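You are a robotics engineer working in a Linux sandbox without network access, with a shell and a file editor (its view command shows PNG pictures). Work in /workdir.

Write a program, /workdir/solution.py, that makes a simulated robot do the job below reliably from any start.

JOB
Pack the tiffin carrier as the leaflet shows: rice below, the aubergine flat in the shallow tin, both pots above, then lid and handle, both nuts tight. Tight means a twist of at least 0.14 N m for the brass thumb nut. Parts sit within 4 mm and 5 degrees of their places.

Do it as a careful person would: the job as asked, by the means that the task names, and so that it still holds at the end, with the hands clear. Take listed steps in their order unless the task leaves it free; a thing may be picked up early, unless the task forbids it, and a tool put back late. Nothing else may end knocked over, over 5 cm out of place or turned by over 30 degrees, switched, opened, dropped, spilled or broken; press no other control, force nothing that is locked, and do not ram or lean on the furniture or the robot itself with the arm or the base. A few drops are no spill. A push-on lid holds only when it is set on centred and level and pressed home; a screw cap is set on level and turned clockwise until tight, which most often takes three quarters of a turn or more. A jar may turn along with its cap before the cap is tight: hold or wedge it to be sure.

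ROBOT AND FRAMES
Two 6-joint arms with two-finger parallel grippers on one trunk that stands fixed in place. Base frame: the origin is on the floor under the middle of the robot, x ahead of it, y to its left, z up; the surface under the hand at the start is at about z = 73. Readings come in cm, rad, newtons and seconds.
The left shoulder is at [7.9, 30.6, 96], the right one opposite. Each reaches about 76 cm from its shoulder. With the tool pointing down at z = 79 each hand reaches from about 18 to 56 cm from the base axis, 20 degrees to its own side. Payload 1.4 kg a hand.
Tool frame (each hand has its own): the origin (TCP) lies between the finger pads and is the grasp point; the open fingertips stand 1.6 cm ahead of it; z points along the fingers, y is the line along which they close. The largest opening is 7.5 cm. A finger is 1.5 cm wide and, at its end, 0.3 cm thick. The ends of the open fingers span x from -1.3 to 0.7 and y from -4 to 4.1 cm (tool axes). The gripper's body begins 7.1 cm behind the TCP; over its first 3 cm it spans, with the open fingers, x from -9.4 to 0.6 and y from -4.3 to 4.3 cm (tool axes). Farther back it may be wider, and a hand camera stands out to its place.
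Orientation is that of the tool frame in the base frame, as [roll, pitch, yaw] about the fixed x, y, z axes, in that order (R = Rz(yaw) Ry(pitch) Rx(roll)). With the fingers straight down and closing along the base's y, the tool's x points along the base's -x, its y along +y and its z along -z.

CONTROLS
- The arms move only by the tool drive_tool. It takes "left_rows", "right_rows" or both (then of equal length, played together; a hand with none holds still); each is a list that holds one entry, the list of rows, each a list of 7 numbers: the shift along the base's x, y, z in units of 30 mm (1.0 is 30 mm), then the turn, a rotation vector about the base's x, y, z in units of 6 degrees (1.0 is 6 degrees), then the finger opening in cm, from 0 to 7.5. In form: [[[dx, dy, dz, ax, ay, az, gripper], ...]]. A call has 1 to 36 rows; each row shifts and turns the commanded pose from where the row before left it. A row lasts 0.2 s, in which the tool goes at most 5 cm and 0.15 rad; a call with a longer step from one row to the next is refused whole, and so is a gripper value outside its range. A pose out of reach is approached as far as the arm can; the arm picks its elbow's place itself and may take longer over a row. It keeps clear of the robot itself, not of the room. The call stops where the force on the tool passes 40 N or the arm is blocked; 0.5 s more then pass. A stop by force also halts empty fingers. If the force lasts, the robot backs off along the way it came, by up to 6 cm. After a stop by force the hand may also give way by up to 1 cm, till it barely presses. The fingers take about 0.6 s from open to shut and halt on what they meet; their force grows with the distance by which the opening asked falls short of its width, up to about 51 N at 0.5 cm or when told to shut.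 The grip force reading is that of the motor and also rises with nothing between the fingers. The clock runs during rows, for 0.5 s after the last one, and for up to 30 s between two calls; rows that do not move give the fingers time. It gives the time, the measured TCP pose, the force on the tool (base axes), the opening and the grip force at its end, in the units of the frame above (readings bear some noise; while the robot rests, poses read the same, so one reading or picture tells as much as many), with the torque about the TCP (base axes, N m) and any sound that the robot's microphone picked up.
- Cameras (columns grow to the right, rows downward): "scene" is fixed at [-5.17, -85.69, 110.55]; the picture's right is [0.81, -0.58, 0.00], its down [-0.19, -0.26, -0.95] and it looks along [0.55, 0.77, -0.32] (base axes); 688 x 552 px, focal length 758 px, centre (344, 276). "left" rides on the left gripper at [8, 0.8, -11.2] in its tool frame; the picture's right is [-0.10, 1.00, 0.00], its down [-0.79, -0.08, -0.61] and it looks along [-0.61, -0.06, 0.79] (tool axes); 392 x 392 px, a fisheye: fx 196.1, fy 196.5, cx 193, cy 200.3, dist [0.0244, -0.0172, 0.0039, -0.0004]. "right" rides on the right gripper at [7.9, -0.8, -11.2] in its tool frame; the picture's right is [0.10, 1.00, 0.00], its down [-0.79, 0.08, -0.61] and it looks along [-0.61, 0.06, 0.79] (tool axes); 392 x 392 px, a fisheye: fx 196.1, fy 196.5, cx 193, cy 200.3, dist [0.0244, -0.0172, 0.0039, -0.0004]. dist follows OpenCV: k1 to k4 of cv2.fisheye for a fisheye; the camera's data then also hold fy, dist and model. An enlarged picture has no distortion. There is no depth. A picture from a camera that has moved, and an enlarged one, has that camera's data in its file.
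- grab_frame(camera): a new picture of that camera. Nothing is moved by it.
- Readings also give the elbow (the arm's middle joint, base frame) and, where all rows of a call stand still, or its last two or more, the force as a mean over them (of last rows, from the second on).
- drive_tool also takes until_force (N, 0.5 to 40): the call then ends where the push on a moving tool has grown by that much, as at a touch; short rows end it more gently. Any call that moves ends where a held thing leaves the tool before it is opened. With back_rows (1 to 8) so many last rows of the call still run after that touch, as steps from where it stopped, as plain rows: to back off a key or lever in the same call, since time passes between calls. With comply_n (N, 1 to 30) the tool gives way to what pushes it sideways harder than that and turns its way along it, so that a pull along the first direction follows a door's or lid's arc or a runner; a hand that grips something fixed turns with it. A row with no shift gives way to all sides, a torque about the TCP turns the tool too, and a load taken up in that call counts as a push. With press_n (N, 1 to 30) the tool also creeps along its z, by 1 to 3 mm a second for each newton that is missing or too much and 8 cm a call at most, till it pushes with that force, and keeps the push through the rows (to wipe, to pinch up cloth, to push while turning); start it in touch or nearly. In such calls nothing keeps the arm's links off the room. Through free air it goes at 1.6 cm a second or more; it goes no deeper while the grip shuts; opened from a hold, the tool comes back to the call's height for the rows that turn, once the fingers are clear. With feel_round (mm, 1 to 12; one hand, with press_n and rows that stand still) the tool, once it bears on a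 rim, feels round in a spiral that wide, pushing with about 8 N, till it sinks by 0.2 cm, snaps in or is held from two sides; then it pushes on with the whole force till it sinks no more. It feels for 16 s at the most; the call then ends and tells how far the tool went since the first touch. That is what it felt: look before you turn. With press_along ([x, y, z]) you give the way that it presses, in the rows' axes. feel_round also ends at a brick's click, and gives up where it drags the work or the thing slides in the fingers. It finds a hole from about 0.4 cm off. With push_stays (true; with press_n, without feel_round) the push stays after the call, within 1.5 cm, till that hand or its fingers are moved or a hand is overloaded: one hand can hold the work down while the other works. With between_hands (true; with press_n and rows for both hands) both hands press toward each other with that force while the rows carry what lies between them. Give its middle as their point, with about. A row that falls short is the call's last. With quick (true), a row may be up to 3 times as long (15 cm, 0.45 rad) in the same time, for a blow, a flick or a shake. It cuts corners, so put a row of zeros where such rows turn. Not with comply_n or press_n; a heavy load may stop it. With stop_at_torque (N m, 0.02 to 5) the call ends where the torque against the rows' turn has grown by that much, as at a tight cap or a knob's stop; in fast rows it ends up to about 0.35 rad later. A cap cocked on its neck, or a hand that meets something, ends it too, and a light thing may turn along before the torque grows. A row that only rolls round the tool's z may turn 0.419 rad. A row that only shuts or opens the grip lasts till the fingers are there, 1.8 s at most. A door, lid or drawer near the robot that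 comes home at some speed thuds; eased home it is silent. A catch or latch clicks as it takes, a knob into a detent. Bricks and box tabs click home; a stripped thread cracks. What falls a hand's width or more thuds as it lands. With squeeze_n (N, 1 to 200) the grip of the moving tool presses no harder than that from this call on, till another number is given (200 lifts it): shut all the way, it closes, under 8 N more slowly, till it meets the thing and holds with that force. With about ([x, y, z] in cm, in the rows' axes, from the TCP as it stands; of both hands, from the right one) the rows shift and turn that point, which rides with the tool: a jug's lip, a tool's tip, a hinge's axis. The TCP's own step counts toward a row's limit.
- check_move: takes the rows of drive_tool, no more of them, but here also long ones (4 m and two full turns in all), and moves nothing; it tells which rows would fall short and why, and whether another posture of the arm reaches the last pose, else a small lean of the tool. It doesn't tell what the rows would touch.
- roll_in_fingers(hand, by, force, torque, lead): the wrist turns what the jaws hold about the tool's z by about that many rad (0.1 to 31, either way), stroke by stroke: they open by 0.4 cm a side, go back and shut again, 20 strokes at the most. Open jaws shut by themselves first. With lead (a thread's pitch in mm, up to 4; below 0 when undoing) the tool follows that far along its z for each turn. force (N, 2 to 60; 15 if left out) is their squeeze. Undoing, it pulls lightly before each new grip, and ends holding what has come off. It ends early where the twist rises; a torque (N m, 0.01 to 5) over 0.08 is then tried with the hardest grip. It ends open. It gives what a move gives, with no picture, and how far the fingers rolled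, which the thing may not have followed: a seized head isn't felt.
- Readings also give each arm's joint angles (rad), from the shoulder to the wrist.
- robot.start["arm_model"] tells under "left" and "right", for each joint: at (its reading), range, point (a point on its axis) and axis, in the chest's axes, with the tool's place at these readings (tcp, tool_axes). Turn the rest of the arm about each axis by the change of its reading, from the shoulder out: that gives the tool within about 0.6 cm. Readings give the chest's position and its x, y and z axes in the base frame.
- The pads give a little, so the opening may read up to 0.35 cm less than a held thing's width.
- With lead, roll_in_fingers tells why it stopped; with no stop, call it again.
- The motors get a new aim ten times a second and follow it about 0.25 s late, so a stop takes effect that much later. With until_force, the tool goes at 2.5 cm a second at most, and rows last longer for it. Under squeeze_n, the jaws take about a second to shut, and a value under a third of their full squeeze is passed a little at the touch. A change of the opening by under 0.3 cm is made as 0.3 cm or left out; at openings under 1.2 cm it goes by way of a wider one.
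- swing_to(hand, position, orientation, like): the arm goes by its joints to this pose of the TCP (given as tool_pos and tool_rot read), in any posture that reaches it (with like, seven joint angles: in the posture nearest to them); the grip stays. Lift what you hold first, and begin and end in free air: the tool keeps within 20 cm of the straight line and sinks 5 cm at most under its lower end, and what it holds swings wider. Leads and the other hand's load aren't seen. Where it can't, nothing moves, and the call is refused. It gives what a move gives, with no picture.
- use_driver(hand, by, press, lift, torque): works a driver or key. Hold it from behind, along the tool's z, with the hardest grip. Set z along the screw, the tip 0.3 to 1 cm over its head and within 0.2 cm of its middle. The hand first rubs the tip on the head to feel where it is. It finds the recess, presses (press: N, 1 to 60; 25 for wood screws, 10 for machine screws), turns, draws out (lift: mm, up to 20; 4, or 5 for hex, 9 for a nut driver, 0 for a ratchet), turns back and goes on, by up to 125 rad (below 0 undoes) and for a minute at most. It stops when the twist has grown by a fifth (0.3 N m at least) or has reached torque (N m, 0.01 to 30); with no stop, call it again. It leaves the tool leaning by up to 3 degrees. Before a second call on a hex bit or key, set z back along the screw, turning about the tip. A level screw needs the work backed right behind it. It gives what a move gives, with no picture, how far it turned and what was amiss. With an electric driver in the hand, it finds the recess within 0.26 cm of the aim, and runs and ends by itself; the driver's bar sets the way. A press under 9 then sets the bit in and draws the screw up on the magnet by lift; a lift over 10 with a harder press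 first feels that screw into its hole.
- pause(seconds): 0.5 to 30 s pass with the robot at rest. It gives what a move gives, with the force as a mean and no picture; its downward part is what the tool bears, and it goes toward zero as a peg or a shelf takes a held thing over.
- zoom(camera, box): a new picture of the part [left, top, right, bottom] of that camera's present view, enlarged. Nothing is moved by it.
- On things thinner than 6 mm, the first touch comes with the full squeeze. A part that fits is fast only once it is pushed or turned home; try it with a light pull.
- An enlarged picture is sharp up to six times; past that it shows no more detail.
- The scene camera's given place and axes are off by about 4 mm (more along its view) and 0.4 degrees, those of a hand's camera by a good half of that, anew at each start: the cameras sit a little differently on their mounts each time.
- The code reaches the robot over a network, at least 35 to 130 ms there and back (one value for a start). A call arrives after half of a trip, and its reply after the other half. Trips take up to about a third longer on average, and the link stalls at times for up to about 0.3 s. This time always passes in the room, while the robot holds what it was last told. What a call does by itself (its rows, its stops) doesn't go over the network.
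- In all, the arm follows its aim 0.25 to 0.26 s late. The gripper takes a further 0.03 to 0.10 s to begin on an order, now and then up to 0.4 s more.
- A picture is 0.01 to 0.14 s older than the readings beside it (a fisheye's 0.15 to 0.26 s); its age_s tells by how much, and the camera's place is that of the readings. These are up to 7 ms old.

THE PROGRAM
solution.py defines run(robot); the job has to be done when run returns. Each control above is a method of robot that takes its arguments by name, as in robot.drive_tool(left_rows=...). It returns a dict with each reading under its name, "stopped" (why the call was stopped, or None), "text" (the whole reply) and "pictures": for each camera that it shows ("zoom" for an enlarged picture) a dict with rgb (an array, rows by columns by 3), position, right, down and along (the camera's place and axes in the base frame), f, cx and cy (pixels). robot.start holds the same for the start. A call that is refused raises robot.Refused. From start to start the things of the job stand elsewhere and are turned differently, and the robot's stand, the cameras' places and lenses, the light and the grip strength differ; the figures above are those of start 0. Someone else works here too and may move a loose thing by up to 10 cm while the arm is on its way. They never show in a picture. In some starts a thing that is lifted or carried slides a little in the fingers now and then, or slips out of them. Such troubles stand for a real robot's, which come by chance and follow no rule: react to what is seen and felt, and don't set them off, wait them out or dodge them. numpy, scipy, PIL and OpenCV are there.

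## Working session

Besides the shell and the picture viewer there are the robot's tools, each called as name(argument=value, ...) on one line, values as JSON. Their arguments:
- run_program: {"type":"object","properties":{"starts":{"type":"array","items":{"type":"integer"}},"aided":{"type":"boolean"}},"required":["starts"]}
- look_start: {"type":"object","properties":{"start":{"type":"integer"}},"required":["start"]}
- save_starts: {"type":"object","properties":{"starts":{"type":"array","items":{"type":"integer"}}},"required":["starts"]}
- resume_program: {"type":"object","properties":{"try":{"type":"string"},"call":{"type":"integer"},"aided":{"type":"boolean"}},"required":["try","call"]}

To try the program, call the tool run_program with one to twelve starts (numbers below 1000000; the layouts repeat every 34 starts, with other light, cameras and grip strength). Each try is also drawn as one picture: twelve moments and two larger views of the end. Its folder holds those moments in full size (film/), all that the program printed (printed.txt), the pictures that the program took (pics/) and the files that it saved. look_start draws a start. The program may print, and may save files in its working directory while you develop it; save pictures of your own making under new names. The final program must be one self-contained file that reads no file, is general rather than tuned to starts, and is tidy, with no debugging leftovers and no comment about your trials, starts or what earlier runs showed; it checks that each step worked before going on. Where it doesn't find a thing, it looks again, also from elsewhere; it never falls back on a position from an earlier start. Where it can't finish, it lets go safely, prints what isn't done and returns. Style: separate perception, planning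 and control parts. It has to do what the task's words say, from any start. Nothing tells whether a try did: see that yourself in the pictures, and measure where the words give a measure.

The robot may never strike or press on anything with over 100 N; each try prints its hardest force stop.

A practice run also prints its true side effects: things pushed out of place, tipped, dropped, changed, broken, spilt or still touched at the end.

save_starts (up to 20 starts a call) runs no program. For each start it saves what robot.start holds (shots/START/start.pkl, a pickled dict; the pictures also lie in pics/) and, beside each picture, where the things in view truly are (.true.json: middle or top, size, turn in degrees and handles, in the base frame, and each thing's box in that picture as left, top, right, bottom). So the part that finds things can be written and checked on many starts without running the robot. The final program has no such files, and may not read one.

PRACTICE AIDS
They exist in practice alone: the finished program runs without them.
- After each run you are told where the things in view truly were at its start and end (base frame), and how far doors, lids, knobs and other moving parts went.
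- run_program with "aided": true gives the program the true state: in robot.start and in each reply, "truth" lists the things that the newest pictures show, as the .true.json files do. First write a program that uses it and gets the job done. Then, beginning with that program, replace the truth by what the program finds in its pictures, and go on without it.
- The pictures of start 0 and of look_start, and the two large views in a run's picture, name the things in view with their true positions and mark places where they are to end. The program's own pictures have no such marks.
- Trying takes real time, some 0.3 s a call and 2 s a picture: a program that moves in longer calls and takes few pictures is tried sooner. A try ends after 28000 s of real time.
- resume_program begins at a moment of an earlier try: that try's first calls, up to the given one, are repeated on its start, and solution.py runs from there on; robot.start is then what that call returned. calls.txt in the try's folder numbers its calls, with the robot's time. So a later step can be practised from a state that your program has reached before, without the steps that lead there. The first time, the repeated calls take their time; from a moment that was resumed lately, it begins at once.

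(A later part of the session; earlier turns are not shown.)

```bash
cd /workdir; cat src/52_handling.py
```

```text
# =============================================================================
# Control: finding, picking up and setting down
# =============================================================================

SEARCH_SPOTS = [(0, 27), (0, -27), (0, 0), (-14, 42), (14, 42), (-14, -42), (14, -42),
                (-14, 14), (-14, -14), (14, 14), (14, -14)]  # in the board's frame


class Handler:
    """The two arms at work on the things of the estimate."""

    def __init__(self, robot):
        self.estimate = Estimate()
        arms = [Arm(robot, self.estimate, side) for side in SIDES]
        self.arms = {arm.hand: arm for arm in arms}
        self.carrier = self.estimate.add('frame', FRAME)
        self.carrier_seen = True
        self.planner = Planner(self.estimate, self.carrier)

    def other(self, arm):
        return next(other for other in self.arms.values() if other is not arm)

    def nearest(self, point):
        return min(self.arms.values(), key=lambda arm: np.linalg.norm(arm.hand.linkage.base - point))

    def travel(self, arm, target):
        path = self.planner.route(arm.hand, target)
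        if path is None:
            raise Setback('there is no clear way')
        arm.follow(path, CAREFUL if self.estimate.load(arm.hand) else FAST, rest=3)

    def rest(self, arm):
        distance, angle = gap(arm.hand.pose, self.planner.rests[arm.hand])
        if distance > 3 or angle > 0.15:
            self.travel(arm, self.planner.rests[arm.hand])
            arm.grip(OPEN)
            self.look(arm)

    def reach(self, arm, target):
        """Brings one hand to a pose, with the other one out of the way."""
        self.rest(self.other(arm))
        self.travel(arm, target)

    def on_carrier(self, body):
        return body is not self.carrier and apart(body.pose, self.carrier.pose) < (9 if body.pose[2, 3] > 80 else 5)

    def look(self, arm):
        """Follows all that a hand sees; what has gone from its place is sought in the same picture."""
        fits = arm.eye.look()
        self.seek(arm, [body for body, fit in fits.items() if fit.share > 0.8 and not fit.good
                        and body.parent is None and body.shape not in FIXED and not self.on_carrier(body)])
        return fits

    @staticmethod
    def seek(arm, bodies):
        """Searches a hand's last picture for some things; those not found keep their places."""
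        for body in bodies:
            body.known = False
        if bodies:
            arm.eye.discover()
        for body in bodies:
            body.known = True

    def get_bearings(self):
        """Each hand looks at the whole board, which tells it how its readings err."""
        for arm in self.arms.values():
            start = arm.hand.pose
            arm.follow([raised(start, 100 - start[2, 3]), self.planner.rests[arm.hand]], FAST)
        for arm in self.arms.values():
            sign = SIDES[arm.side]
            for target in (hand_pose((32, 10 * sign, 100), 0, 0.15), hand_pose((40, 16 * sign, 99), -1.3 * sign, 0.1),
                           self.planner.rests[arm.hand]):
                self.travel(arm, target)
                arm.eye.look()
                arm.eye.calibrate()
                if not self.estimate.board.known:
                    arm.eye.find_board()
                else:
                    arm.eye.find_platter()
        if not self.estimate.board.known:
            raise Setback('the board was not found')
        return True

    def search(self, bodies, near=None):
        """Looks round, from one place after another, until some things are found."""
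        targets = carry(self.estimate.board.pose, np.pad(SEARCH_SPOTS, ((0, 0), (0, 1)), constant_values=2))
        if near is not None:
            near = np.r_[near[:2], self.estimate.floor([near]) + 1]
            targets = sorted([near, *targets], key=lambda target: np.linalg.norm(target - near))
        for rank, target in itertools.product(range(3), targets):
            if all(body.known for body in bodies):
                break
            arm = self.nearest(target)
            for lookout in self.planner.lookouts(arm.hand, target)[rank:rank + 1]:
                with contextlib.suppress(Setback):
                    self.reach(arm, lookout)
                    arm.grip(OPEN)
                    self.look(arm)
                    arm.eye.discover()
        if lost := [body.name for body in bodies if not body.known]:
            raise Failure(f'not found: {", ".join(lost)}')

    def confirm(self, arm, body):
        """Measures a loose thing afresh from close by."""
        self.estimate.loosen(body, body.shape.spread(0.3, 0.03, 0.2, 2))
        overview = self.look(arm).get(body)
        if overview and overview.share < 0.3:
            return
        if not arm.eye.examine(body).good and not (overview and overview.good):
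            body.known = False
            raise Setback(f'the {body.name} is not where it was')

    def pick(self, body, move, lift=2.5):
        if not np.isfinite(move.cost):
            body.known = False  # it may have been misjudged
            raise Setback(f'no grip suits the {body.name}')
        arm, grip, grips = self.arms[move.hand], move.grip, GRIPS[body.kind]
        expected = body.pose @ grip
        body.failed_grips.append((arm.hand, expected))  # until it has held
        arm.grip(self.planner.opening(arm.hand, body, expected))
        self.reach(arm, backed(expected, APPROACH))
        for height in (APPROACH, grips.depth + 0.8):
            arm.settle(backed(body.pose @ grip, height), 0.5)
            self.confirm(arm, body)
            distance, angle = gap(expected, body.pose @ grip)
            if distance > 1.5 or angle > 0.2:
                body.failed_grips.pop()
                raise Setback(f'the {body.name} has moved')
        arm.settle(backed(body.pose @ grip, grips.depth + 0.5), 0.15)
        arm.approach(body.pose @ grip, SLOW)
        body.touched = True
        blocked = arm.miss(body.pose @ grip, TCP)[0][2] < -1.0
        if blocked or all(arm.settle(body.pose @ grip, tolerance, tries=2) > 0.35 for tolerance in (0.08, 0.25)):
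            raise Setback(f'the fingers did not get round the {body.name}')
        arm.grip(0.0, grips.squeeze)
        if not self.holds(arm, body):
            raise Setback(f'the fingers missed the {body.name}')
        body.failed_grips.pop()
        self.estimate.hand_over(body, arm.hand)
        self.estimate.loosen(body, body.shape.spread(0.15, 0.1, 1 if body.shape is NUT else 3, 3))
        arm.follow([backed(arm.hand.pose, lift)], SLOW)

    @staticmethod
    def holds(arm, body):
        width = GRIPS[body.kind].width
        return max(width - 0.55, 0.12) < arm.hand.opening < width + 0.45

    def observe(self, arm, body):
        """Measures a thing against the carrier with both hands' cameras; tells whether they saw it."""
        carrier = self.carrier
        self.estimate.loosen(body, body.shape.spread(0.06, 0.06, 0.3 if body.shape is NUT else 0.7, 0.7))
        self.estimate.loosen(carrier, spread_of(0.08, 0.005, 0.02, 0.4))
        near = body is not carrier and apart(body.pose, carrier.pose) < 12
        fits, seen = [fit for other, fit in arm.eye.look().items() if other is carrier], False
        for eye, margin in [(arm.eye, 2.0), (self.other(arm).eye, 3.0)][:1 + near]:
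            view = eye.close_up(body.centre, body.shape.extent + margin)
            fits += [eye.track(view, part) for part in self.estimate.things
                     if carrier in (part, part.parent) and part is not body]
            seen |= eye.track(view, body, () if seen else DOUBTS).good
        self.carrier_seen = not near or any(fit.good for fit in fits)
        return seen

    def release(self, arm, body, rise):
        """Lets go of a thing that stands, lifts the hand clear and looks at the result."""
        self.estimate.hand_over(body, None)
        arm.grip(self.planner.opening(arm.hand, body, arm.hand.pose))
        arm.follow(backed(arm.hand.pose, np.linspace(0, rise, 6)), CAREFUL, rest=3)

    def set_down(self, arm, body, spot):
        """Stands a held thing on the board."""
        self.reach(arm, raised(spot, 2.0) @ inverse(body.local))
        self.observe(arm, body)
        arm.settle(raised(spot, 0.8) @ inverse(body.local), 0.25, body.local[:3, 3])
        arm.approach(raised(spot, -0.2) @ inverse(body.local), SLOW / 2, body.local[:3, 3])
        self.release(arm, body, APPROACH)
        if tilt_of(spot) > 5 * DEG:
            body.known = False
        else:
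            self.estimate.put(body, levelled(body.pose, spot[2, 3]), body.shape.spread(0.5, 0.02, 0.05, 3))
            self.confirm(arm, body)

    def shift(self, body, move):
        """Takes a loose thing to another spot on the board."""
        self.pick(body, move)
        self.set_down(self.arms[move.hand], body, move.goal)

    def unload(self, arm, body):
        """Stands a held thing on the board, unless it has slipped out or is caught on the rods."""
        if not self.holds(arm, body):
            self.estimate.hand_over(body, None)
            body.known = False
            return
        self.observe(arm, body)
        at_rods = body.shape in HOLES and self.on_carrier(body)
        try:
            self.set_down(arm, body, self.planner.refuge(arm.hand, body))
        except Stopped:
            if not (at_rods and body.parent and self.holds(arm, body)):
                raise
            self.release(arm, body, 3)
            body.known = self.carrier.known = False

    def recover(self):
        """After a setback: sets down what is still held and frees the fingers."""
        carrier_lost = not self.carrier_seen
        for arm in self.arms.values():
            if carrier_lost and not self.estimate.load(arm.hand):
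                arm.eye.snap()
                self.seek(arm, [self.carrier])
        for arm in self.arms.values():
            if body := self.estimate.load(arm.hand):
                self.unload(arm, body)
            if arm.opening == 0:
                arm.grip(min(arm.hand.opening + 1.4, OPEN))
                arm.follow([backed(arm.hand.pose, 3)], SLOW)
        self.carrier.known &= not carrier_lost
        self.carrier_seen = True
```

```bash
cd /workdir; cat src/50_arm.py src/34_eye.py
```

```text
# =============================================================================
# Control: one arm
# =============================================================================

FAST, CAREFUL, SLOW = 3.2, 2.2, 0.7  # cm a row
TURN_LENGTH = 25.0  # cm of travel that take as long as a turn of one rad
WRIST_SLACK = 1.4 * DEG
STILL, TCP = np.zeros(6), np.zeros(3)


class Failure(Exception):
    """The job cannot be finished."""


class Setback(Failure):
    """A step did not work out, but may at another attempt."""


class Stopped(Setback):
    """A move was cut short."""


class Arm:
    """Drives one hand through true poses."""

    def __init__(self, robot, estimate, side):
        self.robot, self.estimate, self.side = robot, estimate, side
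        self.hand = estimate.add_hand(side, Linkage(robot.start['arm_model'][side], robot.start['chest position']))
        self.opening, self.torque = OPEN, 0.0
        self.note(robot.start)
        self.eye = Eye(robot, estimate, self.hand)

    def note(self, reply):
        self.hand.opening = reply[f'{self.side}_grip_width']
        self.torque = reply[f'{self.side}_wrist_torque'][2]
        turn = Rotation.from_euler('xyz', reply[f'{self.side}_tool_rot']).as_matrix()
        self.estimate.hand_moved(self.hand, pose(reply[f'{self.side}_tool_pos'], turn))

    def play(self, steps, **options):
        """Sends steps, each a shift and a rotation vector; tells why they were stopped, if they were."""
        rows = [np.r_[step[:3] / 3, step[3:] / (6 * DEG), self.opening].round(5).tolist() for step in steps]
        for first in range(0, len(rows), 36):
            try:
                reply = self.robot.drive_tool(**{f'{self.side}_rows': [rows[first:first + 36]]}, **options)
            except self.robot.Refused as refusal:
                return str(refusal)
            self.note(reply)
            if reply['stopped'] or 'out of reach' in reply['text']:
                return reply['stopped']
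        return None

    def steps_along(self, path, speed):
        """Steps from the present reading through some true poses, gentle at both ends."""
        path = [self.hand.pose, *path]
        ways = np.cumsum([0] + [1e-6 + max(np.multiply(gap(*pair), (1, TURN_LENGTH))) for pair in zip(path, path[1:])])
        count = int(ways[-1] / speed) + (2 if ways[-1] > speed else 1)
        paces = np.minimum(np.arange(count) + 1, count - np.arange(count)).clip(max=2)
        places = np.interp(np.cumsum(paces) / paces.sum() * ways[-1], ways, np.arange(len(path)) - 1e-9)
        readings = [self.hand.reading] + [
            self.hand.reading_for(between(*path[int(place):int(place) + 2], place % 1)) for place in places]
        return [np.r_[(new - old)[:3, 3], rotvec(new[:3, :3] @ old[:3, :3].T)]
                for old, new in zip(readings, readings[1:])]

    def follow(self, path, speed, rest=2):
        if stopped := self.play(self.steps_along(path, speed) + [STILL] * rest):
            raise Stopped(stopped)
        distance, angle = gap(self.hand.pose, path[-1])
        if distance > 3 or angle > 0.25:
            raise Stopped('the arm fell short')

    def nudge(self, centre, shift, yaw):
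        """Shifts a point of the tool by the three large joints, since those of the wrist stick."""
        reading = self.hand.reading
        _, axes, points = self.hand.linkage.solve(reading)
        angles = np.zeros(6)
        angles[:3] = np.linalg.solve(np.cross(axes, carry(reading, centre) - points)[:3].T, shift)
        angles[5] = (angles[0] - yaw) * (abs(yaw) > 0.25 * DEG)
        step = np.r_[angles @ np.cross(axes, reading[:3, 3] - points), angles @ axes]
        if stopped := self.play([step, STILL, STILL]):
            raise Stopped(stopped)

    def miss(self, target, centre):
        """The shift of a point of the tool and the turn that are still to be made."""
        return (carry(target, centre) - carry(self.hand.pose, centre),
                rotvec(target[:3, :3] @ self.hand.pose[:3, :3].T))

    def approach(self, target, speed, centre=TCP):
        """Goes straight to a pose, but leaves out a turn that is too small for the wrist."""
        shift, turn = self.miss(target, centre)
        self.follow([target if np.linalg.norm(turn) > WRIST_SLACK else pose(shift) @ self.hand.pose], speed)

    def settle(self, target, tolerance, centre=TCP, reach=1.0, tries=6):
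        """Brings the soft arm to a pose, as judged within some reach of a point of the tool.

        Tells how far off it stays.
        """
        for left in range(tries, -1, -1):
            shift, turn = self.miss(target, centre)
            off = np.linalg.norm(np.r_[shift * (1, 1, 0.5), reach * turn[2]])
            crooked = np.linalg.norm(turn) > WRIST_SLACK and left > tries - 3
            if not left or off < tolerance and not crooked:
                return off
            if crooked or off > 0.5 or shift[2] < -0.4:
                self.approach(target, SLOW if off < 1 else CAREFUL, centre)
            else:
                self.nudge(centre, shift, turn[2] * (reach * abs(turn[2]) > tolerance / 2))

    def turning(self, axis, angle, speed):
        """Steps that turn the hand clockwise about the z axis of a frame."""
        path = [axis @ turned(-part) @ inverse(axis) @ self.hand.pose for part in np.linspace(0, angle, 24)]
        return np.array(self.steps_along(path, speed * TURN_LENGTH))

    def swivel(self, steps, **options):
        return self.play([*steps, STILL, STILL], quick=bool(abs(steps[:, 3:]).max() > 0.14), **options)

    def press(self, **options):
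        """Presses what is held lightly down."""
        down = -self.hand.reading[:3, :3] @ self.hand.pose[2, :3]
        self.play([STILL] * 12, press_n=4.5, press_along=down.tolist(), **options)

    def grip(self, opening, squeeze=200):
        if opening != self.opening:
            self.opening = opening
            self.play([STILL] * 2, squeeze_n=squeeze)


# =============================================================================
# Perception: finding and following the things with a hand's camera
# =============================================================================

CELL = 0.3  # cm per cell of a view from above
DOUBTS = (0.35, 1.0)
HANDICAPS = {ROUND: 0.15, NUT: 0.25}


def from_above(view, camera, layers, xs, ys, height):
    """A picture's layers laid on a level plane, and which cells the picture shows."""
    grid = np.dstack([*np.meshgrid(xs, ys), np.full((len(ys), len(xs)), height)])
    pixels, shown = view.project(carry(inverse(camera), grid))
    return sample(layers, pixels), shown


def gathered(layer, points, weights):
    """For each cell, the weighted mean of a layer at some points around it."""
    cells = np.round(points[:, :2] / CELL).astype(int)
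    half = abs(cells).max()
    kernel = np.zeros((2 * half + 1, 2 * half + 1), np.float32)
    np.add.at(kernel, (half + cells[:, 1], half + cells[:, 0]), weights / len(points))
    return cv2.filter2D(layer, -1, kernel, borderType=cv2.BORDER_CONSTANT)


def sightings(view, camera, shape, floor, xs, ys):
    """Places where a picture seems to show a shape upright, as (score, pose)."""
    level = shape.face[0, 2]
    layers = np.dstack([view.paint(shape.paint), view.tones(None)])
    layers, shown = from_above(view, camera, layers, xs, ys, floor + level)
    strength, facing = gradients(np.ascontiguousarray(layers[..., 1:]))
    strength = shown * ramp(strength, FAINT_EDGE, 2 * CLEAR_EDGE)
    cosine, sine, paint = strength * np.cos(2 * facing), strength * np.sin(2 * facing), shown * layers[..., 0]
    points, tangents, _ = shape.outline(1000 * EZ)
    keep = abs(points[:, 2] - level) < 0.5
    across = np.arctan2(tangents[keep, 0], -tangents[keep, 1])
    yaws = np.arange(0, np.pi, 5 * DEG) if shape.symmetry else [0.0]
    scores = []
    for yaw in yaws:
        turn = rot(EZ * yaw).T
        scores.append(gathered(cosine, points[keep] @ turn, np.cos(2 * (across + yaw)))
                      + gathered(sine, points[keep] @ turn, np.sin(2 * (across + yaw)))
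                      + (0.5 if shape.paint in COLOURED else 0.2) * gathered(paint, shape.face @ turn, 1.0))
    best, found = np.max(scores, axis=0), []
    for _ in range(8):
        row, column = np.unravel_index(best.argmax(), best.shape)
        if best[row, column] > 0.42:
            yaw = yaws[np.argmax([score[row, column] for score in scores])]
            found.append((best[row, column], upright(xs[column], ys[row], floor, yaw)))
        cv2.circle(best, (int(column), int(row)), int(max(shape.radius, 2.2) / CELL), 0, -1)
    return found


def face_poses(view, shape, pixel):
    """The two poses in the camera's frame in which a shape's round top covers the patch of its paint at a pixel."""
    patches = cv2.findContours((view.paint(shape.paint) > 0.6).astype(np.uint8),
                               cv2.RETR_EXTERNAL, cv2.CHAIN_APPROX_NONE)[0]
    patches = [cv2.convexHull(patch) for patch in patches if len(patch) > 60]
    patch = max(patches, key=lambda patch: cv2.pointPolygonTest(patch, pixel.tolist(), True), default=None)
    if patch is None or cv2.contourArea(patch) < 100:
        return []
    moments = cv2.moments(patch)
    middle = (np.array([moments['m10'], moments['m01']]) / moments['m00'] - view.centre) / view.focal
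    size = np.array([[moments['mu20'], moments['mu11']], [moments['mu11'], moments['mu02']]]) / moments['m00']
    offset = np.c_[np.eye(2), -middle] * view.focal[:, None]
    # The rays through the patch's border form a cone, which two families of planes cut in circles.
    (low, mid, high), axes = np.linalg.eigh(offset.T @ np.linalg.inv(4 * size) @ offset - np.outer(EZ, EZ))
    ahead = axes[:, 0] * np.sign(axes[2, 0]) * np.sqrt((mid - low) / (high - low))
    across = axes[:, 2] * np.sqrt((high - mid) / (high - low))
    scale = (shape.solids[0].bore or shape.solids[0].radius) / np.sqrt(-low * high)
    return [pose(scale * (high * ahead + end * low * across), tipping(-ahead - end * across)) @ pose(-EZ * shape.height)
            for end in ENDS]


class Eye:
    """The camera of one hand. All that it sees goes into the estimate."""

    def __init__(self, robot, estimate, hand):
        self.robot, self.estimate, self.hand = robot, estimate, hand
        self.gains = np.ones(3)
        self.view = View(robot.start['pictures'][hand.side])
        hand.mount = inverse(hand.reading) @ self.view.reading
        self.camera = estimate.add('camera')
        estimate.put(self.camera, hand.mount, spread_of(0.2, 0.45, 0.3, 0.3), hand)

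    def develop(self, picture):
        view = View(picture, self.gains)
        self.estimate.hand_moved(self.hand, view.reading @ inverse(self.hand.mount))
        return view

    def snap(self):
        side = self.hand.side
        self.view = self.develop(self.robot.grab_frame(camera=side)['pictures'][side])
        return self.view

    def close_up(self, centre, radius):
        """An enlarged picture of the ball about a point."""
        towards = carry(inverse(self.camera.pose), centre)
        rim = unit(carry(pose(towards, tipping(towards)), ring(radius, 0, 16)))
        wanted = rim[:, :2] / rim[:, 2:].clip(0.5)
        low, high = wanted.min(0), wanted.max(0)
        pixel, half = self.view.project(np.r_[(low + high) / 2, 1])[0], 30.0
        # The enlarged picture is flat, and spans the corners of the box that is asked for.
        for _ in range(12):
            corners = self.view.rays(pixel + half * np.array(list(itertools.product(ENDS, ENDS))))
            corners = corners[:, :2] / corners[:, 2:].clip(0.2)
            scale = half / np.ptp(corners, axis=0).max()
            pixel = pixel + scale * (low + high - corners.min(0) - corners.max(0)) / 2
            half = max(33.0, (half + scale * (high - low).max()) / 2)
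        half = min(half, self.view.size.min() / 2)
        pixel = pixel.clip(half, self.view.size - half)
        area = np.r_[pixel - half, pixel + half].round().astype(int).tolist()
        return self.develop(self.robot.zoom(camera=self.hand.side, box=area)['pictures']['zoom'])

    def fit(self, view, shape, place, spread, item=None):
        return Fit(view, shape, inverse(self.camera.pose) @ place, spread,
                   self.estimate.screens(self.camera, shape, place, item))

    def track(self, view, item, doubts=()):
        """Fits a thing or the hand where it is expected, and takes in a good fit.

        `doubts` are distances by which it may have slid or tipped; one is believed if it fits far better.
        """
        spread, moved = self.estimate.spread(item, self.camera), None
        fit = self.fit(view, item.shape, item.pose, spread, item)
        for doubt in doubts:
            if fit.share > 0.3 and not (fit.good and fit.quality > 0.8):
                extra = item.shape.spread(doubt, doubt, *[doubt / np.hypot(item.shape.radius, 2) / DEG] * 2)
                wider = self.fit(view, item.shape, item.pose, spread + extra, item)
                if wider.good and wider.quality > 0.5 and wider.merit > fit.merit + 0.05 + 3 * item.shape.roughness:
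                    fit, moved = wider, extra
        if moved is not None:
            self.estimate.loosen(item, moved)
        if fit.good:
            self.estimate.absorb(self.camera, item, fit)
        return fit

    def look(self):
        """Takes a picture and follows what is large enough in it; gives the fits by thing."""
        view = self.snap()
        sizes = {body: body.shape.extent / np.linalg.norm(body.centre - self.camera.pose[:3, 3])
                 for body in self.estimate.things}
        return {body: self.track(view, body) for body in sorted(sizes, key=sizes.get, reverse=True)
                if sizes[body] > 0.07}

    def examine(self, body):
        return self.track(self.close_up(body.centre, body.shape.extent + 2), body, DOUBTS)

    def find_board(self):
        """Places the board on the green of the last picture."""
        xs, ys = np.arange(0.0, 100), np.arange(-80.0, 80)
        green, shown = from_above(self.view, self.camera.pose, self.view.paint('board'), xs, ys, BOARD_Z)
        cover = cv2.boxFilter(shown * (green - 0.3), -1, (2 * BOARD_HALF).astype(int).tolist())
        row, column = np.unravel_index(cover.argmax(), cover.shape)
        board = self.estimate.board
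        self.estimate.put(board, upright(xs[column], ys[row], TABLE_Z), spread_of(2.5, 0.02, 0.02, 3))
        board.known = self.track(self.view, board).good

    def find_platter(self):
        platter = self.estimate.platter
        for _, place in [] if platter.known else self.leads(PLATTER)[:1]:
            fit = self.fit(self.view, PLATTER, place, PLATTER.spread(0.4, 0.6, 2, 3))
            if fit.convincing and fit.quality > 0.75 and fit.share > 0.45:
                self.estimate.put(platter, place, PLATTER.spread(2, 0.02, 0.05, 5))
                self.estimate.absorb(self.camera, platter, fit)
                for body in self.estimate.things:
                    if body.shape not in FIXED and PLATTER.distance(carry(inverse(place), body.pose[:3, 3])) < 1.5:
                        body.known = False

    def calibrate(self):
        """Learns the camera's colour cast from the board and its mount from the fingers."""
        green = self.view.smooth[self.view.paint('green') > 0.5]
        if len(green) > 2000:
            self.gains *= BOARD_COLOUR / np.median(green / green[:, 1:2], axis=0)
        self.track(self.view, self.hand)

    def leads(self, shape):
        """Sightings of a shape on and round the board, and of a small one also on what stands high."""
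        xs, ys = (np.arange(middle - half - 18, middle + half + 18, CELL)
                  for middle, half in zip(self.estimate.board.pose[:2, 3], BOARD_HALF))
        areas = [(BOARD_Z, xs[xs > STAND_X + shape.radius / 2 - 3], ys[abs(ys - self.camera.pose[1, 3]) < 40])]
        areas += [(body.pose[2, 3] + body.shape.floor, *body.pose[:2, 3:] + np.arange(-9, 9, CELL))
                  for body in self.estimate.things if shape.paint in COLOURED and (body.shape.floor or 0) > 2]
        return [lead for area in areas for lead in sightings(self.view, self.camera.pose, shape, *area)]

    def sight_line(self, shape, place):
        return carry(place, shape.face[0] * EZ) - self.camera.pose[:3, 3]

    def recognise(self, view, shape, place, touched):
        """Fits of a shape near a sighting, as (merit, fit, the pose that was supposed, its covariance).

        Small things may lean on an edge; what has been touched may have tumbled.
        """
        ray = self.sight_line(shape, place)
        face, ray = self.camera.pose[:3, 3] + ray, ray / ray[2]
        shift = adjoint(inverse(place) @ self.camera.pose)
        doubt = np.diag(shift @ self.estimate.spread(self.camera) @ shift.T)

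        def attempt(guess, across, tilt, up):
            spread = shape.spread(across, 0.1, np.hypot(tilt, doubt[3:5].max() ** 0.5 / DEG), 3)
            along = ray @ guess[:3, :3]
            spread[:3, :3] += (up ** 2 + doubt[2]) * np.outer(along, along)
            return self.fit(view, shape, guess, spread)

        found, sure = [], False
        for height in np.unique(self.estimate.floor(face + disc(2.5, 0))):
            flat = pose(place[:3, 3] + ray * (height - place[2, 3]), place[:3, :3])
            under, around = (self.estimate.floor(carry(flat, ring(0.4 * shape.radius + more, 0, 8))) for more in (0, 0.6))
            if under.max() == height:
                fit, level = attempt(flat, 0.4, 0.5, 0.1), np.ptp(around) == 0 or shape.paint not in COLOURED
                found.append((fit.merit + 0.05, fit, flat, shape.spread(2, *((0.02, 0.05) if level else (0.2, 5)), 5)))
                sure |= under.min() > TABLE_Z and under.min() == height and fit.quality > (0.75 if touched else 0.6)
        if (shape.paint in COLOURED or touched) and not sure:
            axes = [EZ, *(ring(0.5, 0.87, 6) if shape.paint in COLOURED else ring(0.24, 0.97, 6))]
            if shape is NUT or shape is ROUND and touched:
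                axes += [*ring(1, 0, 8), *[-EZ] * (shape is NUT and touched)]
            depth = shape.height / 2 if shape is NUT else shape.face[0, 2]
            guesses = [pose(face - axis * depth, tipping(axis) @ place[:3, :3]) for axis in axes]
            fits = [attempt(guess, 0.4, *((11, 0.8) if shape.paint in COLOURED else (6, 1.5))) for guess in guesses]
            if shape.paint in FOODS:
                pixel = view.project(carry(inverse(self.camera.pose), face))[0]
                guesses = [self.camera.pose @ guess for guess in face_poses(view, shape, pixel)]
                fits += [attempt(guess, 0.1, 3, 0.6) for guess in guesses
                         if tilt_of(guess) < 50 * DEG and gap(guess, place)[0] < 5]
            for fit in fits:
                leaning = self.camera.pose @ fit.pose
                if carry(leaning, shape.skin())[:, 2].min() > TABLE_Z - 1.9:
                    found.append((fit.merit - 0.04 * (1 - leaning[2, 2]), fit, leaning, shape.spread(1, 1, 11, 5)))
        return found

    def discover(self):
        """Searches the last picture for the things whose places are not known."""
        estimate = self.estimate
        self.find_platter()
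        shapes = dict.fromkeys(body.shape for body in estimate.missing if body.shape not in FIXED)
        leads = [(score, shape, place) for shape in shapes for score, place in self.leads(shape)]
        leads = [lead[1:] for lead in sorted(leads, key=lambda lead: -lead[0] - 0.03 * lead[1].radius)]

        def aside(one, other):
            return np.linalg.norm(np.cross(self.sight_line(*one), unit(self.sight_line(*other))))

        for lead in leads:
            shape, place = lead
            wanted = {body.shape: body for body in estimate.missing}
            if shape not in wanted or any(
                    aside(lead, (body.shape, body.pose)) < body.shape.face[:, 1].max() + 0.5
                    for body in estimate.things
                    if body.shape not in FIXED and not (body.shape.floor and shape.paint in COLOURED)):
                continue
            askew = shape.paint in COLOURED or wanted[shape].touched
            rough = self.fit(self.view, shape, place, shape.spread(0.4, *((0.9, 6) if askew else (0.6, 2)), 3))
            if rough.share < 0.7 or rough.merit < (0.85 if shape is CHUTNEY_POT else 0.6 if askew else 0.7):
                continue
            close = self.close_up(carry(place, shape.middle), shape.extent + 1.5)
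            found = [result for rival in leads
                     if rival[0] in wanted and aside(lead, rival) < 1.5 and rival[0].radius > 0.7 * shape.radius
                     for result in self.recognise(close, *rival, wanted[rival[0]].touched)]
            if not found:
                continue
            # The dal in its pot may pass for a round, and a part of either for a nut, but not the other way round.
            _, fit, place, spread = max(found, key=lambda result: result[0] - HANDICAPS.get(result[1].shape, 0))
            if fit.convincing and estimate.vacant(carry(self.camera.pose @ fit.pose, fit.shape.middle)):
                estimate.put(wanted[fit.shape], place, spread)
                estimate.absorb(self.camera, wanted[fit.shape], fit)
```

```bash
cd /workdir; cat src/20_shapes.py src/32_estimate.py
```

```text
# =============================================================================
# Shapes: each stands on the origin of its own frame, with its axis along z
# =============================================================================

TABLE_Z = 73.0
BOARD_HALF, BOARD_HEIGHT = np.array([19.0, 39.0]), 1.2
BOARD_Z = TABLE_Z + BOARD_HEIGHT
ROD_X, ROD_HEIGHT, PLATE_HEIGHT = 7.4, 17.2, 0.5
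TIN_RADIUS, TIN_BORE, TIN_FLOOR = 6.25, 6.0, 0.3
EAR_TOP, EAR_BOTTOM = 0.43, 1.43  # below a tin's rim
LID_PLUG, BAR_PLATE = 0.6, 0.3
NUT_SLIP, NUT_HOME, PITCH = 0.9, 1.5, 0.1  # below a rod's tip: where the thread takes a nut, and where it ends
ENDS = (1, -1)


class Shape:
    """The solids of a thing, and the points of its level face that show its paint.

    It looks the same after each of `symmetry` equal turns; 0 means any turn.
    `floor` is the height at which other things may lie on it or in it.
    """

    def __init__(self, solids, radius, height, paint=None, face=(), symmetry=2, roughness=0.015, floor=None):
        self.solids, self.radius, self.height, self.floor = solids, radius, height, floor
        self.paint, self.face = paint, np.reshape(face, (-1, 3))
        self.symmetry, self.roughness = symmetry, roughness
        self.middle = EZ * height / 2
        self.extent = np.hypot(radius, height / 2)

    def distance(self, points):
        return np.min([solid.distance(points) for solid in self.solids], axis=0)

    def hides(self, eye, points, margin):
        return np.any([solid.hides(eye, points, margin) for solid in self.solids], axis=0)

    def outline(self, eye):
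        """Points, their tangents and the number of the curve that each lies on."""
        curves = [curve for solid in self.solids for curve in solid.outline(eye)]
        points, tangents = (np.vstack(part) for part in zip(*curves))
        return points, tangents, np.repeat(np.arange(len(curves)), [len(c[0]) for c in curves])

    def skin(self):
        """Points all over the surface."""
        return np.vstack([solid.skin() for solid in self.solids])

    def spread(self, across, up, tilt, turn):
        """The covariance of a pose that is unsure by so many cm and degrees."""
        return spread_of(across, up, tilt, turn if self.symmetry else 0.01)

    def vagueness(self, eye):
        """The covariance that a rough outline leaves to a fit: along the line of sight, and in tilt."""
        share, shift = self.roughness / self.radius, adjoint(pose(self.middle))
        result = spread_of(0.015, 0.015, max(0.05, 100 * share - 0.15), 0.05)
        result[:3, :3] += share ** 2 * np.outer(eye - self.middle, eye - self.middle)
        return shift @ result @ shift.T

    def joined(self, other, frame):
        """This shape with another one fixed to it."""
        face, floor = (carry(frame, other.face), frame[2, 3] + other.floor) if other.floor else (self.face, self.floor)
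        return Shape(self.solids + [solid.moved(frame) for solid in other.solids], self.radius,
                     max(self.height, frame[2, 3] + other.height), 'any', face, floor=floor)


def spread_of(across, up, tilt, turn):
    return np.diag(np.square([across, across, up, tilt * DEG, tilt * DEG, turn * DEG]))


def at_rod(end, height=0.0):
    return pose((end * ROD_X, 0, height))


def disc(radius, height):
    return np.vstack([ring(radius, height, 20), ring(0.6 * radius, height, 10)])


def strip(xs, ys, height):
    return np.array([(x, y, height) for x in xs for y in ys])


def slab(half, bottom, top):
    rim = [(x * half[0], y * half[1], top) for x, y in ((1, 1), (1, -1), (-1, -1), (-1, 1), (1, 1))]
    return box((-half[0], half[0]), (-half[1], half[1]), (bottom, top), rim)


def flat_shape(half, height, paint):
    spots = np.linspace(-0.85, 0.85, 8)
    return Shape([slab(half, 0, height)], np.hypot(*half), height, paint,
                 strip(half[0] * spots, half[1] * spots, height), roughness=0.05, floor=height)


def rod_solids(end):
    return [Tube(0.3, PLATE_HEIGHT, 14.8, 'S', frame=at_rod(end)),
            Tube(0.3, 14.8, ROD_HEIGHT - 0.12, 'S', frame=at_rod(end)),
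            Tube(0.23, ROD_HEIGHT - 0.12, ROD_HEIGHT, 'T', frame=at_rod(end))]


def frame_shape():
    solids = [Tube(6.6, 0, PLATE_HEIGHT, 'T')]
    for end in ENDS:
        tab = [(end * x, y, PLATE_HEIGHT) for x, y in ((6.6, 1.2), (8.6, 1.2), (8.6, -1.2), (6.6, -1.2))]
        solids += [box((end * 6.3, end * 8.6), (-1.2, 1.2), (0, PLATE_HEIGHT + 0.04), tab),
                   *rod_solids(end)]
    return Shape(solids, 8.7, ROD_HEIGHT, 'steel', disc(6.1, PLATE_HEIGHT), floor=PLATE_HEIGHT)


def tin_shape(height, paint='empty', filled=TIN_FLOOR):
    solids = [Tube(TIN_RADIUS, 0, height - 0.03, 'Tt', TIN_BORE), Tube(5.96, 0, filled, 'T')]
    ear = (height - EAR_BOTTOM, height - EAR_TOP)
    for end in ENDS:
        solids += [Tube(0.95, *ear, 'Tt', 0.405, at_rod(end)),
                   box((end * 6.2, end * 6.7), (-0.5, 0.5), (ear[0], ear[1] + 0.05))]
    return Shape(solids, 8.4, height, paint, disc(5.6, height), floor=filled)


def pot_shape(paint):
    return Shape([Tube(2.8, 0, 3.3, 'tBS', 2.6), Tube(2.6, 0, 2.0)], 2.8, 3.4,
                 paint, disc(2.25, 3.4), 0, 0.04)


def bar_shape():
    plate, across = slab((8.6, 1.2), 0, BAR_PLATE), pose(EZ * 4.25, rot(EY * np.pi / 2))
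    solids = [Hull(plate.corners, [*plate.edges, *plate.edges * (1, 1, 0), *plate.corners.reshape(-1, 2, 3)]),
              Tube(0.75, -1.9, 1.9, 'STB', frame=across), Tube(0.3, -3.0, 3.0, frame=across)]
    for end in ENDS:
        solids += [Tube(0.46, BAR_PLATE - 0.01, BAR_PLATE, 'T', frame=at_rod(end)),
                   Tube(0.31, BAR_PLATE, 3.3, 'S', frame=pose(EX * end * 3.0))]
    return Shape(solids, 8.7, 5.0, 'steel',
                 strip((-8.2, -6.4, -4.6, 4.6, 6.4, 8.2), (-0.7, 0.7), BAR_PLATE))


# A finger's cross-sections in the tool's frame: z, least x, greatest x, thickness.
FINGER = [(1.57, -0.65, 0.4, 0.22), (0.0, -1.9, 0.5, 0.48), (-1.4, -2.85, 0.55, 0.72),
          (-3.3, -4.0, 0.6, 1.52), (-4.8, -9.4, 0.6, 2.2), (-6.5, -9.4, 0.6, 2.5)]


@cache
def hand_shape(opening):
    """The gripper in the tool's frame."""
    solids = [box((-9.4, 0.6), (-4.5, 4.5), (-8.4, -6.5)), Tube(3.2, -27, -8.4, frame=pose(-4.4 * EX)),
              box((6.7, 10.0), (-2.2, 2.2), (-13.7, -12.0))]
    for end, pair in itertools.product(ENDS, zip(FINGER[:-1], FINGER[1:])):
        near, far = ([(x, end * (opening / 2 + y), z) for x, y in
                      ((back, 0), (back, 0.6 * thick), (front, thick), (front, 0))]
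                     for z, back, front, thick in pair)
        edges = [(near[0], far[0]), (near[2], far[2])] if far[0][2] > -4 else []
        if pair[0] is FINGER[0]:
            edges.append((near[3], near[2]))
        solids.append(Hull(near + far, edges))
    shape = Shape(solids, 11.0, 30.0)
    shape.middle = -12 * EZ
    return shape


# The robot's own stand in the base frame; the table, leaflet and shelf in the board's frame.
STAND_X = 17.4
STAND = Shape([box((-20, STAND_X), (-43.8, 43.8), (80, 85.8))], 200.0, 100.0)
SHOULDER = Shape([Tube(4.8, -11, 10), Tube(7.5, -3, 3)], 7.5, 10.0)
FURNITURE = Shape([box((-40, 80), (-90, 90), (-20, 0)), box((22, 50), (-21, 21), (0, 27)),
                   box((-40, 80), (-90, -57), (0, 90))], 200.0, 100.0)
BOARD = flat_shape(BOARD_HALF, BOARD_HEIGHT, 'board')
PLATTER = flat_shape((11.75, 3.7), 0.6, 'china')
FIXED = (BOARD, PLATTER)
FRAME = frame_shape()
RICE_TIN, SHALLOW_TIN, DEEP_TIN = tin_shape(4.8, 'rice', 3.05), tin_shape(3.0), tin_shape(4.8)
ROUND = Shape([Tube(2.38, 0, 1.7, 'TBS')], 2.45, 1.7, 'aubergine', disc(1.9, 1.7), 0, 0.06)
DAL_POT, CHUTNEY_POT = pot_shape('dal'), pot_shape('chutney')
LID = Shape([Tube(6.35, LID_PLUG, 0.75, 'T'), Tube(5.9, 0, LID_PLUG), Tube(0.75, 0.75, 1.55),
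             Tube(1.3, 1.55, 2.43, 'TS'), Tube(0.6, 2.43, 2.7)], 6.35, 2.7,
            'steel', disc(5.9, 0.75), symmetry=0, floor=0.75)
BAR = bar_shape()
NUT = Shape([Tube(1.22, 0.6, 1.6, 'TBt', 0.32), Tube(1.28, 0.7, 1.5, 'S', 1.27), Tube(0.7, 0, 0.6, 'BS')],
            1.3, 1.6, 'brass', np.vstack([(0, 1.0, 1.6), disc(0.85, 1.2)]), 0, 0.05)

# The leaflet's steps: each part with its place in the frame.
SHALLOW_Z = PLATE_HEIGHT + RICE_TIN.height
DEEP_Z = SHALLOW_Z + SHALLOW_TIN.height
LID_Z = DEEP_Z + DEEP_TIN.height - LID_PLUG
BAR_Z = LID_Z + LID.height
LEAFLET = [
    ('rice tin', RICE_TIN, pose(EZ * PLATE_HEIGHT)),
    ('shallow tin', SHALLOW_TIN, pose(EZ * SHALLOW_Z)),
    *(('aubergine round', ROUND, pose((y, x, z))) for x, y, z in ring(3.15, SHALLOW_Z + TIN_FLOOR, 3)[::-1]),
    ('deep tin', DEEP_TIN, pose(EZ * DEEP_Z)),
    ('dal pot', DAL_POT, pose((-2.96, 0, DEEP_Z + TIN_FLOOR))),
    ('chutney pot', CHUTNEY_POT, pose((2.96, 0, DEEP_Z + TIN_FLOOR))),
    ('lid', LID, pose(EZ * LID_Z)),
    ('handle', BAR, pose(EZ * BAR_Z)),
    *(('nut', NUT, at_rod(end, ROD_HEIGHT - NUT_SLIP)) for end in ENDS),
]
PACKED = FRAME.joined(Shape([Tube(6.4, 0, BAR_Z)], 6.4, BAR_Z), np.eye(4))
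# For the parts that go over the rods, the points at which their holes begin.
HOLES = {NUT: np.zeros((1, 3)), BAR: ring(ROD_X, 0, 2),
         **{tin: ring(ROD_X, tin.height - EAR_BOTTOM, 2) for tin in (RICE_TIN, SHALLOW_TIN, DEEP_TIN)}}


# =============================================================================
# Perception: one Kalman filter for the arms' errors and the things' places
# =============================================================================

class Hand:
    """Where a hand truly is: its reading, put right by errors of the shoulder and joints.

    A joint's error has a fixed offset, a sag under the arm's weight, a part
    that drifts with the posture and some play.
    """

    DRIFT = np.array([0.1, 0.12, 0.15, 0.25, 0.25, 0.25]) * DEG
    SIZES = np.r_[1.0, 0.5, 0.5, np.repeat([0.6, 2.2, 2.2, 1.2, 1.2], 3) * DEG, DRIFT, DRIFT / 2]

    def __init__(self, side, linkage, slot):
        self.side, self.linkage, self.slot = side, linkage, slot
        self.errors = np.zeros(len(self.SIZES))
        self.reading = self.pose = self.sensitivity = self.opening = self.mount = None

    @property
    def shape(self):
        return hand_shape(round(self.opening, 2))

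    def shoulder_error(self):
        return pose(self.linkage.base) @ twist(self.errors[:6]) @ pose(-self.linkage.base)

    def room(self, wanted):
        """For one true pose or many, the least angle that any joint has left."""
        angles = self.linkage.solve(inverse(self.shoulder_error()) @ wanted)[0] - self.errors[6:12]
        return np.minimum(angles - self.linkage.limits[:, 0], self.linkage.limits[:, 1] - angles).min(-1)

    def corrected(self, reading):
        """The true pose for a reading, and how it moves with each error."""
        _, axes, points = self.linkage.solve(reading)
        lever = (axes * np.cross(carry(reading, (-4, 0, -12)) - points, -EZ)).sum(1) / 30
        mix = np.hstack([np.eye(6), np.diag(lever), np.eye(6), np.eye(6)])
        result = self.shoulder_error()
        for axis, point, error in zip(axes, points, mix @ self.errors[6:]):
            turn = rot(axis * error)
            result = result @ pose(point - turn @ point, turn)
        return result @ reading, np.c_[adjoint(pose(self.linkage.base)),
                                       np.c_[np.cross(points, axes), axes].T @ mix]

    def refresh(self):
        self.pose, self.sensitivity = self.corrected(self.reading)

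    def reading_for(self, wanted):
        reading = wanted
        for _ in range(3):
            reading = reading @ inverse(self.corrected(reading)[0]) @ wanted
        return reading


class Body:
    """A thing or a camera; `local` is its pose in the frame of what carries it.

    Its `kind` is the shape that it had before other parts were joined to it.
    """

    def __init__(self, name, shape, slot):
        self.name, self.shape, self.kind, self.slot = name, shape, shape, slot
        self.local, self.parent = np.eye(4), None
        self.known = self.touched = False
        self.failed_grips = []

    @property
    def pose(self):
        return self.local if self.parent is None else self.parent.pose @ self.local

    @property
    def centre(self):
        return carry(self.pose, self.shape.middle)


class Estimate:
    """All that is believed about hands, cameras and things, with its covariance."""

    def __init__(self):
        self.hands, self.bodies = [], []
        self.covariance = np.zeros((0, 0))
        self.board, self.platter = self.add('board', BOARD), self.add('platter', PLATTER)

    @property
    def things(self):
        return [body for body in self.bodies if body.shape and body.known]

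    @property
    def missing(self):
        return [body for body in self.bodies if not body.known]

    def load(self, hand):
        """The thing that a hand carries, if any."""
        return next((body for body in self.things if body.parent is hand), None)

    def extend(self, spread):
        old = len(self.covariance)
        self.covariance = np.pad(self.covariance, (0, len(spread)))
        self.covariance[old:, old:] = spread
        return slice(old, old + len(spread))

    def add_hand(self, side, linkage):
        self.hands.append(Hand(side, linkage, self.extend(np.diag(Hand.SIZES ** 2))))
        return self.hands[-1]

    def add(self, name, shape=None):
        self.bodies.append(Body(name, shape, self.extend(np.zeros((6, 6)))))
        return self.bodies[-1]

    def sensitivity(self, item):
        """How an item's pose in the base frame moves with each unknown."""
        result = np.zeros((6, len(self.covariance)))
        while isinstance(item, Body):
            result[:, item.slot] = adjoint(item.pose)
            item = item.parent
        if item is not None:
            result[:, item.slot] = item.sensitivity
        return result

    def relation(self, item, other):
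        return adjoint(inverse(item.pose)) @ (self.sensitivity(item) - self.sensitivity(other))

    def spread(self, item, other=None):
        """The covariance of an item's pose as seen from another."""
        relation = self.relation(item, other)
        return relation @ self.covariance @ relation.T

    def hand_moved(self, hand, reading, jolt=0.0):
        """Takes a new reading; what was known of drift and play fades with the way gone."""
        if hand.reading is not None:
            way = abs(hand.linkage.solve(reading)[0] - hand.linkage.solve(hand.reading)[0])
            way = way + 0.5 * way.max() + jolt
            keep = np.r_[np.ones(18), np.exp(-way / 1.5), np.exp(-way / 0.02)]
            hand.errors *= keep
            self.covariance[hand.slot] *= keep[:, None]
            self.covariance[:, hand.slot] *= keep
            self.covariance[hand.slot, hand.slot] += np.diag((1 - keep ** 2) * Hand.SIZES ** 2)
        hand.reading = reading
        hand.refresh()

    def loosen(self, body, spread):
        """A body may have moved by about this much."""
        self.covariance[body.slot, body.slot] += spread

    def put(self, body, local, spread, parent=None):
        """Forgets where a body was."""
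        body.local, body.parent, body.known = local, parent, True
        self.covariance[body.slot] = self.covariance[:, body.slot] = 0
        self.loosen(body, spread)

    def hand_over(self, body, parent):
        """A body is carried by another parent from now on."""
        change = np.eye(len(self.covariance))
        change[body.slot] = self.relation(body, parent)
        self.covariance = change @ self.covariance @ change.T
        body.local, body.parent = inverse(parent.pose) @ body.pose if parent else body.pose, parent

    def merge(self, body, whole, local):
        """A body has become a part of another."""
        whole.shape = whole.shape.joined(body.shape, local)
        self.bodies.remove(body)

    def correct(self, step):
        for hand in self.hands:
            hand.errors += step[hand.slot]
            hand.refresh()
        for body in self.bodies:
            body.local = body.local @ twist(step[body.slot])

    def absorb(self, camera, item, fit):
        """Takes in a fit of a thing or a hand to a camera's picture."""
        sizes, directions = np.linalg.eigh(fit.information)
        sizes, directions = np.sqrt(sizes[sizes > 1e-3]), directions[:, sizes > 1e-3].T
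        root = sizes[:, None] * directions
        noise = np.eye(len(root)) + root @ fit.shape.vagueness(inverse(fit.pose)[:3, 3]) @ root.T
        rows = root @ self.relation(item, camera)
        shared = self.covariance @ rows.T
        gain = shared @ np.linalg.inv(rows @ shared + noise)
        total = np.zeros(len(gain))
        for _ in range(2):
            offset = untwist(inverse(item.pose) @ camera.pose @ fit.pose)
            step = gain @ (root @ offset + directions @ fit.pull / sizes + rows @ total) - total
            self.correct(step)
            total += step
        self.covariance -= gain @ shared.T
        self.covariance = (self.covariance + self.covariance.T) / 2

    def floor(self, points):
        """The height of the table, or of what stands on it, under some points."""
        heights = np.full(len(points), TABLE_Z)
        for body in self.things:
            if body.shape.floor and body.parent is None:
                local = carry(inverse(levelled(body.pose)), points) * (1, 1, 0) + EZ * (body.shape.floor - 0.05)
                level = body.pose[2, 3] + body.shape.floor
                heights = np.maximum(heights, level * (body.shape.distance(local) < 0))
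        return heights

    def vacant(self, point):
        return all(body.shape.distance(carry(inverse(body.pose), point)) > 0
                   for body in self.things if body.shape not in FIXED)

    def screens(self, camera, shape, place, item=None):
        """What may hide parts of a shape at some place from a camera."""
        into = inverse(camera.pose)
        target = carry(into @ place, shape.middle)
        found = [(STAND, into, 0.0)]
        for other in self.hands + self.things:
            frame = into @ other.pose
            middle = carry(frame, other.shape.middle)
            nearest = target * np.clip(middle @ target / (target @ target), 0, 1)
            if other not in (item, self.board) and \
                    np.linalg.norm(middle - nearest) < other.shape.extent + shape.extent:
                found.append((other.shape, frame, 0.1 if isinstance(other, Hand) else -0.03))
        return found
```

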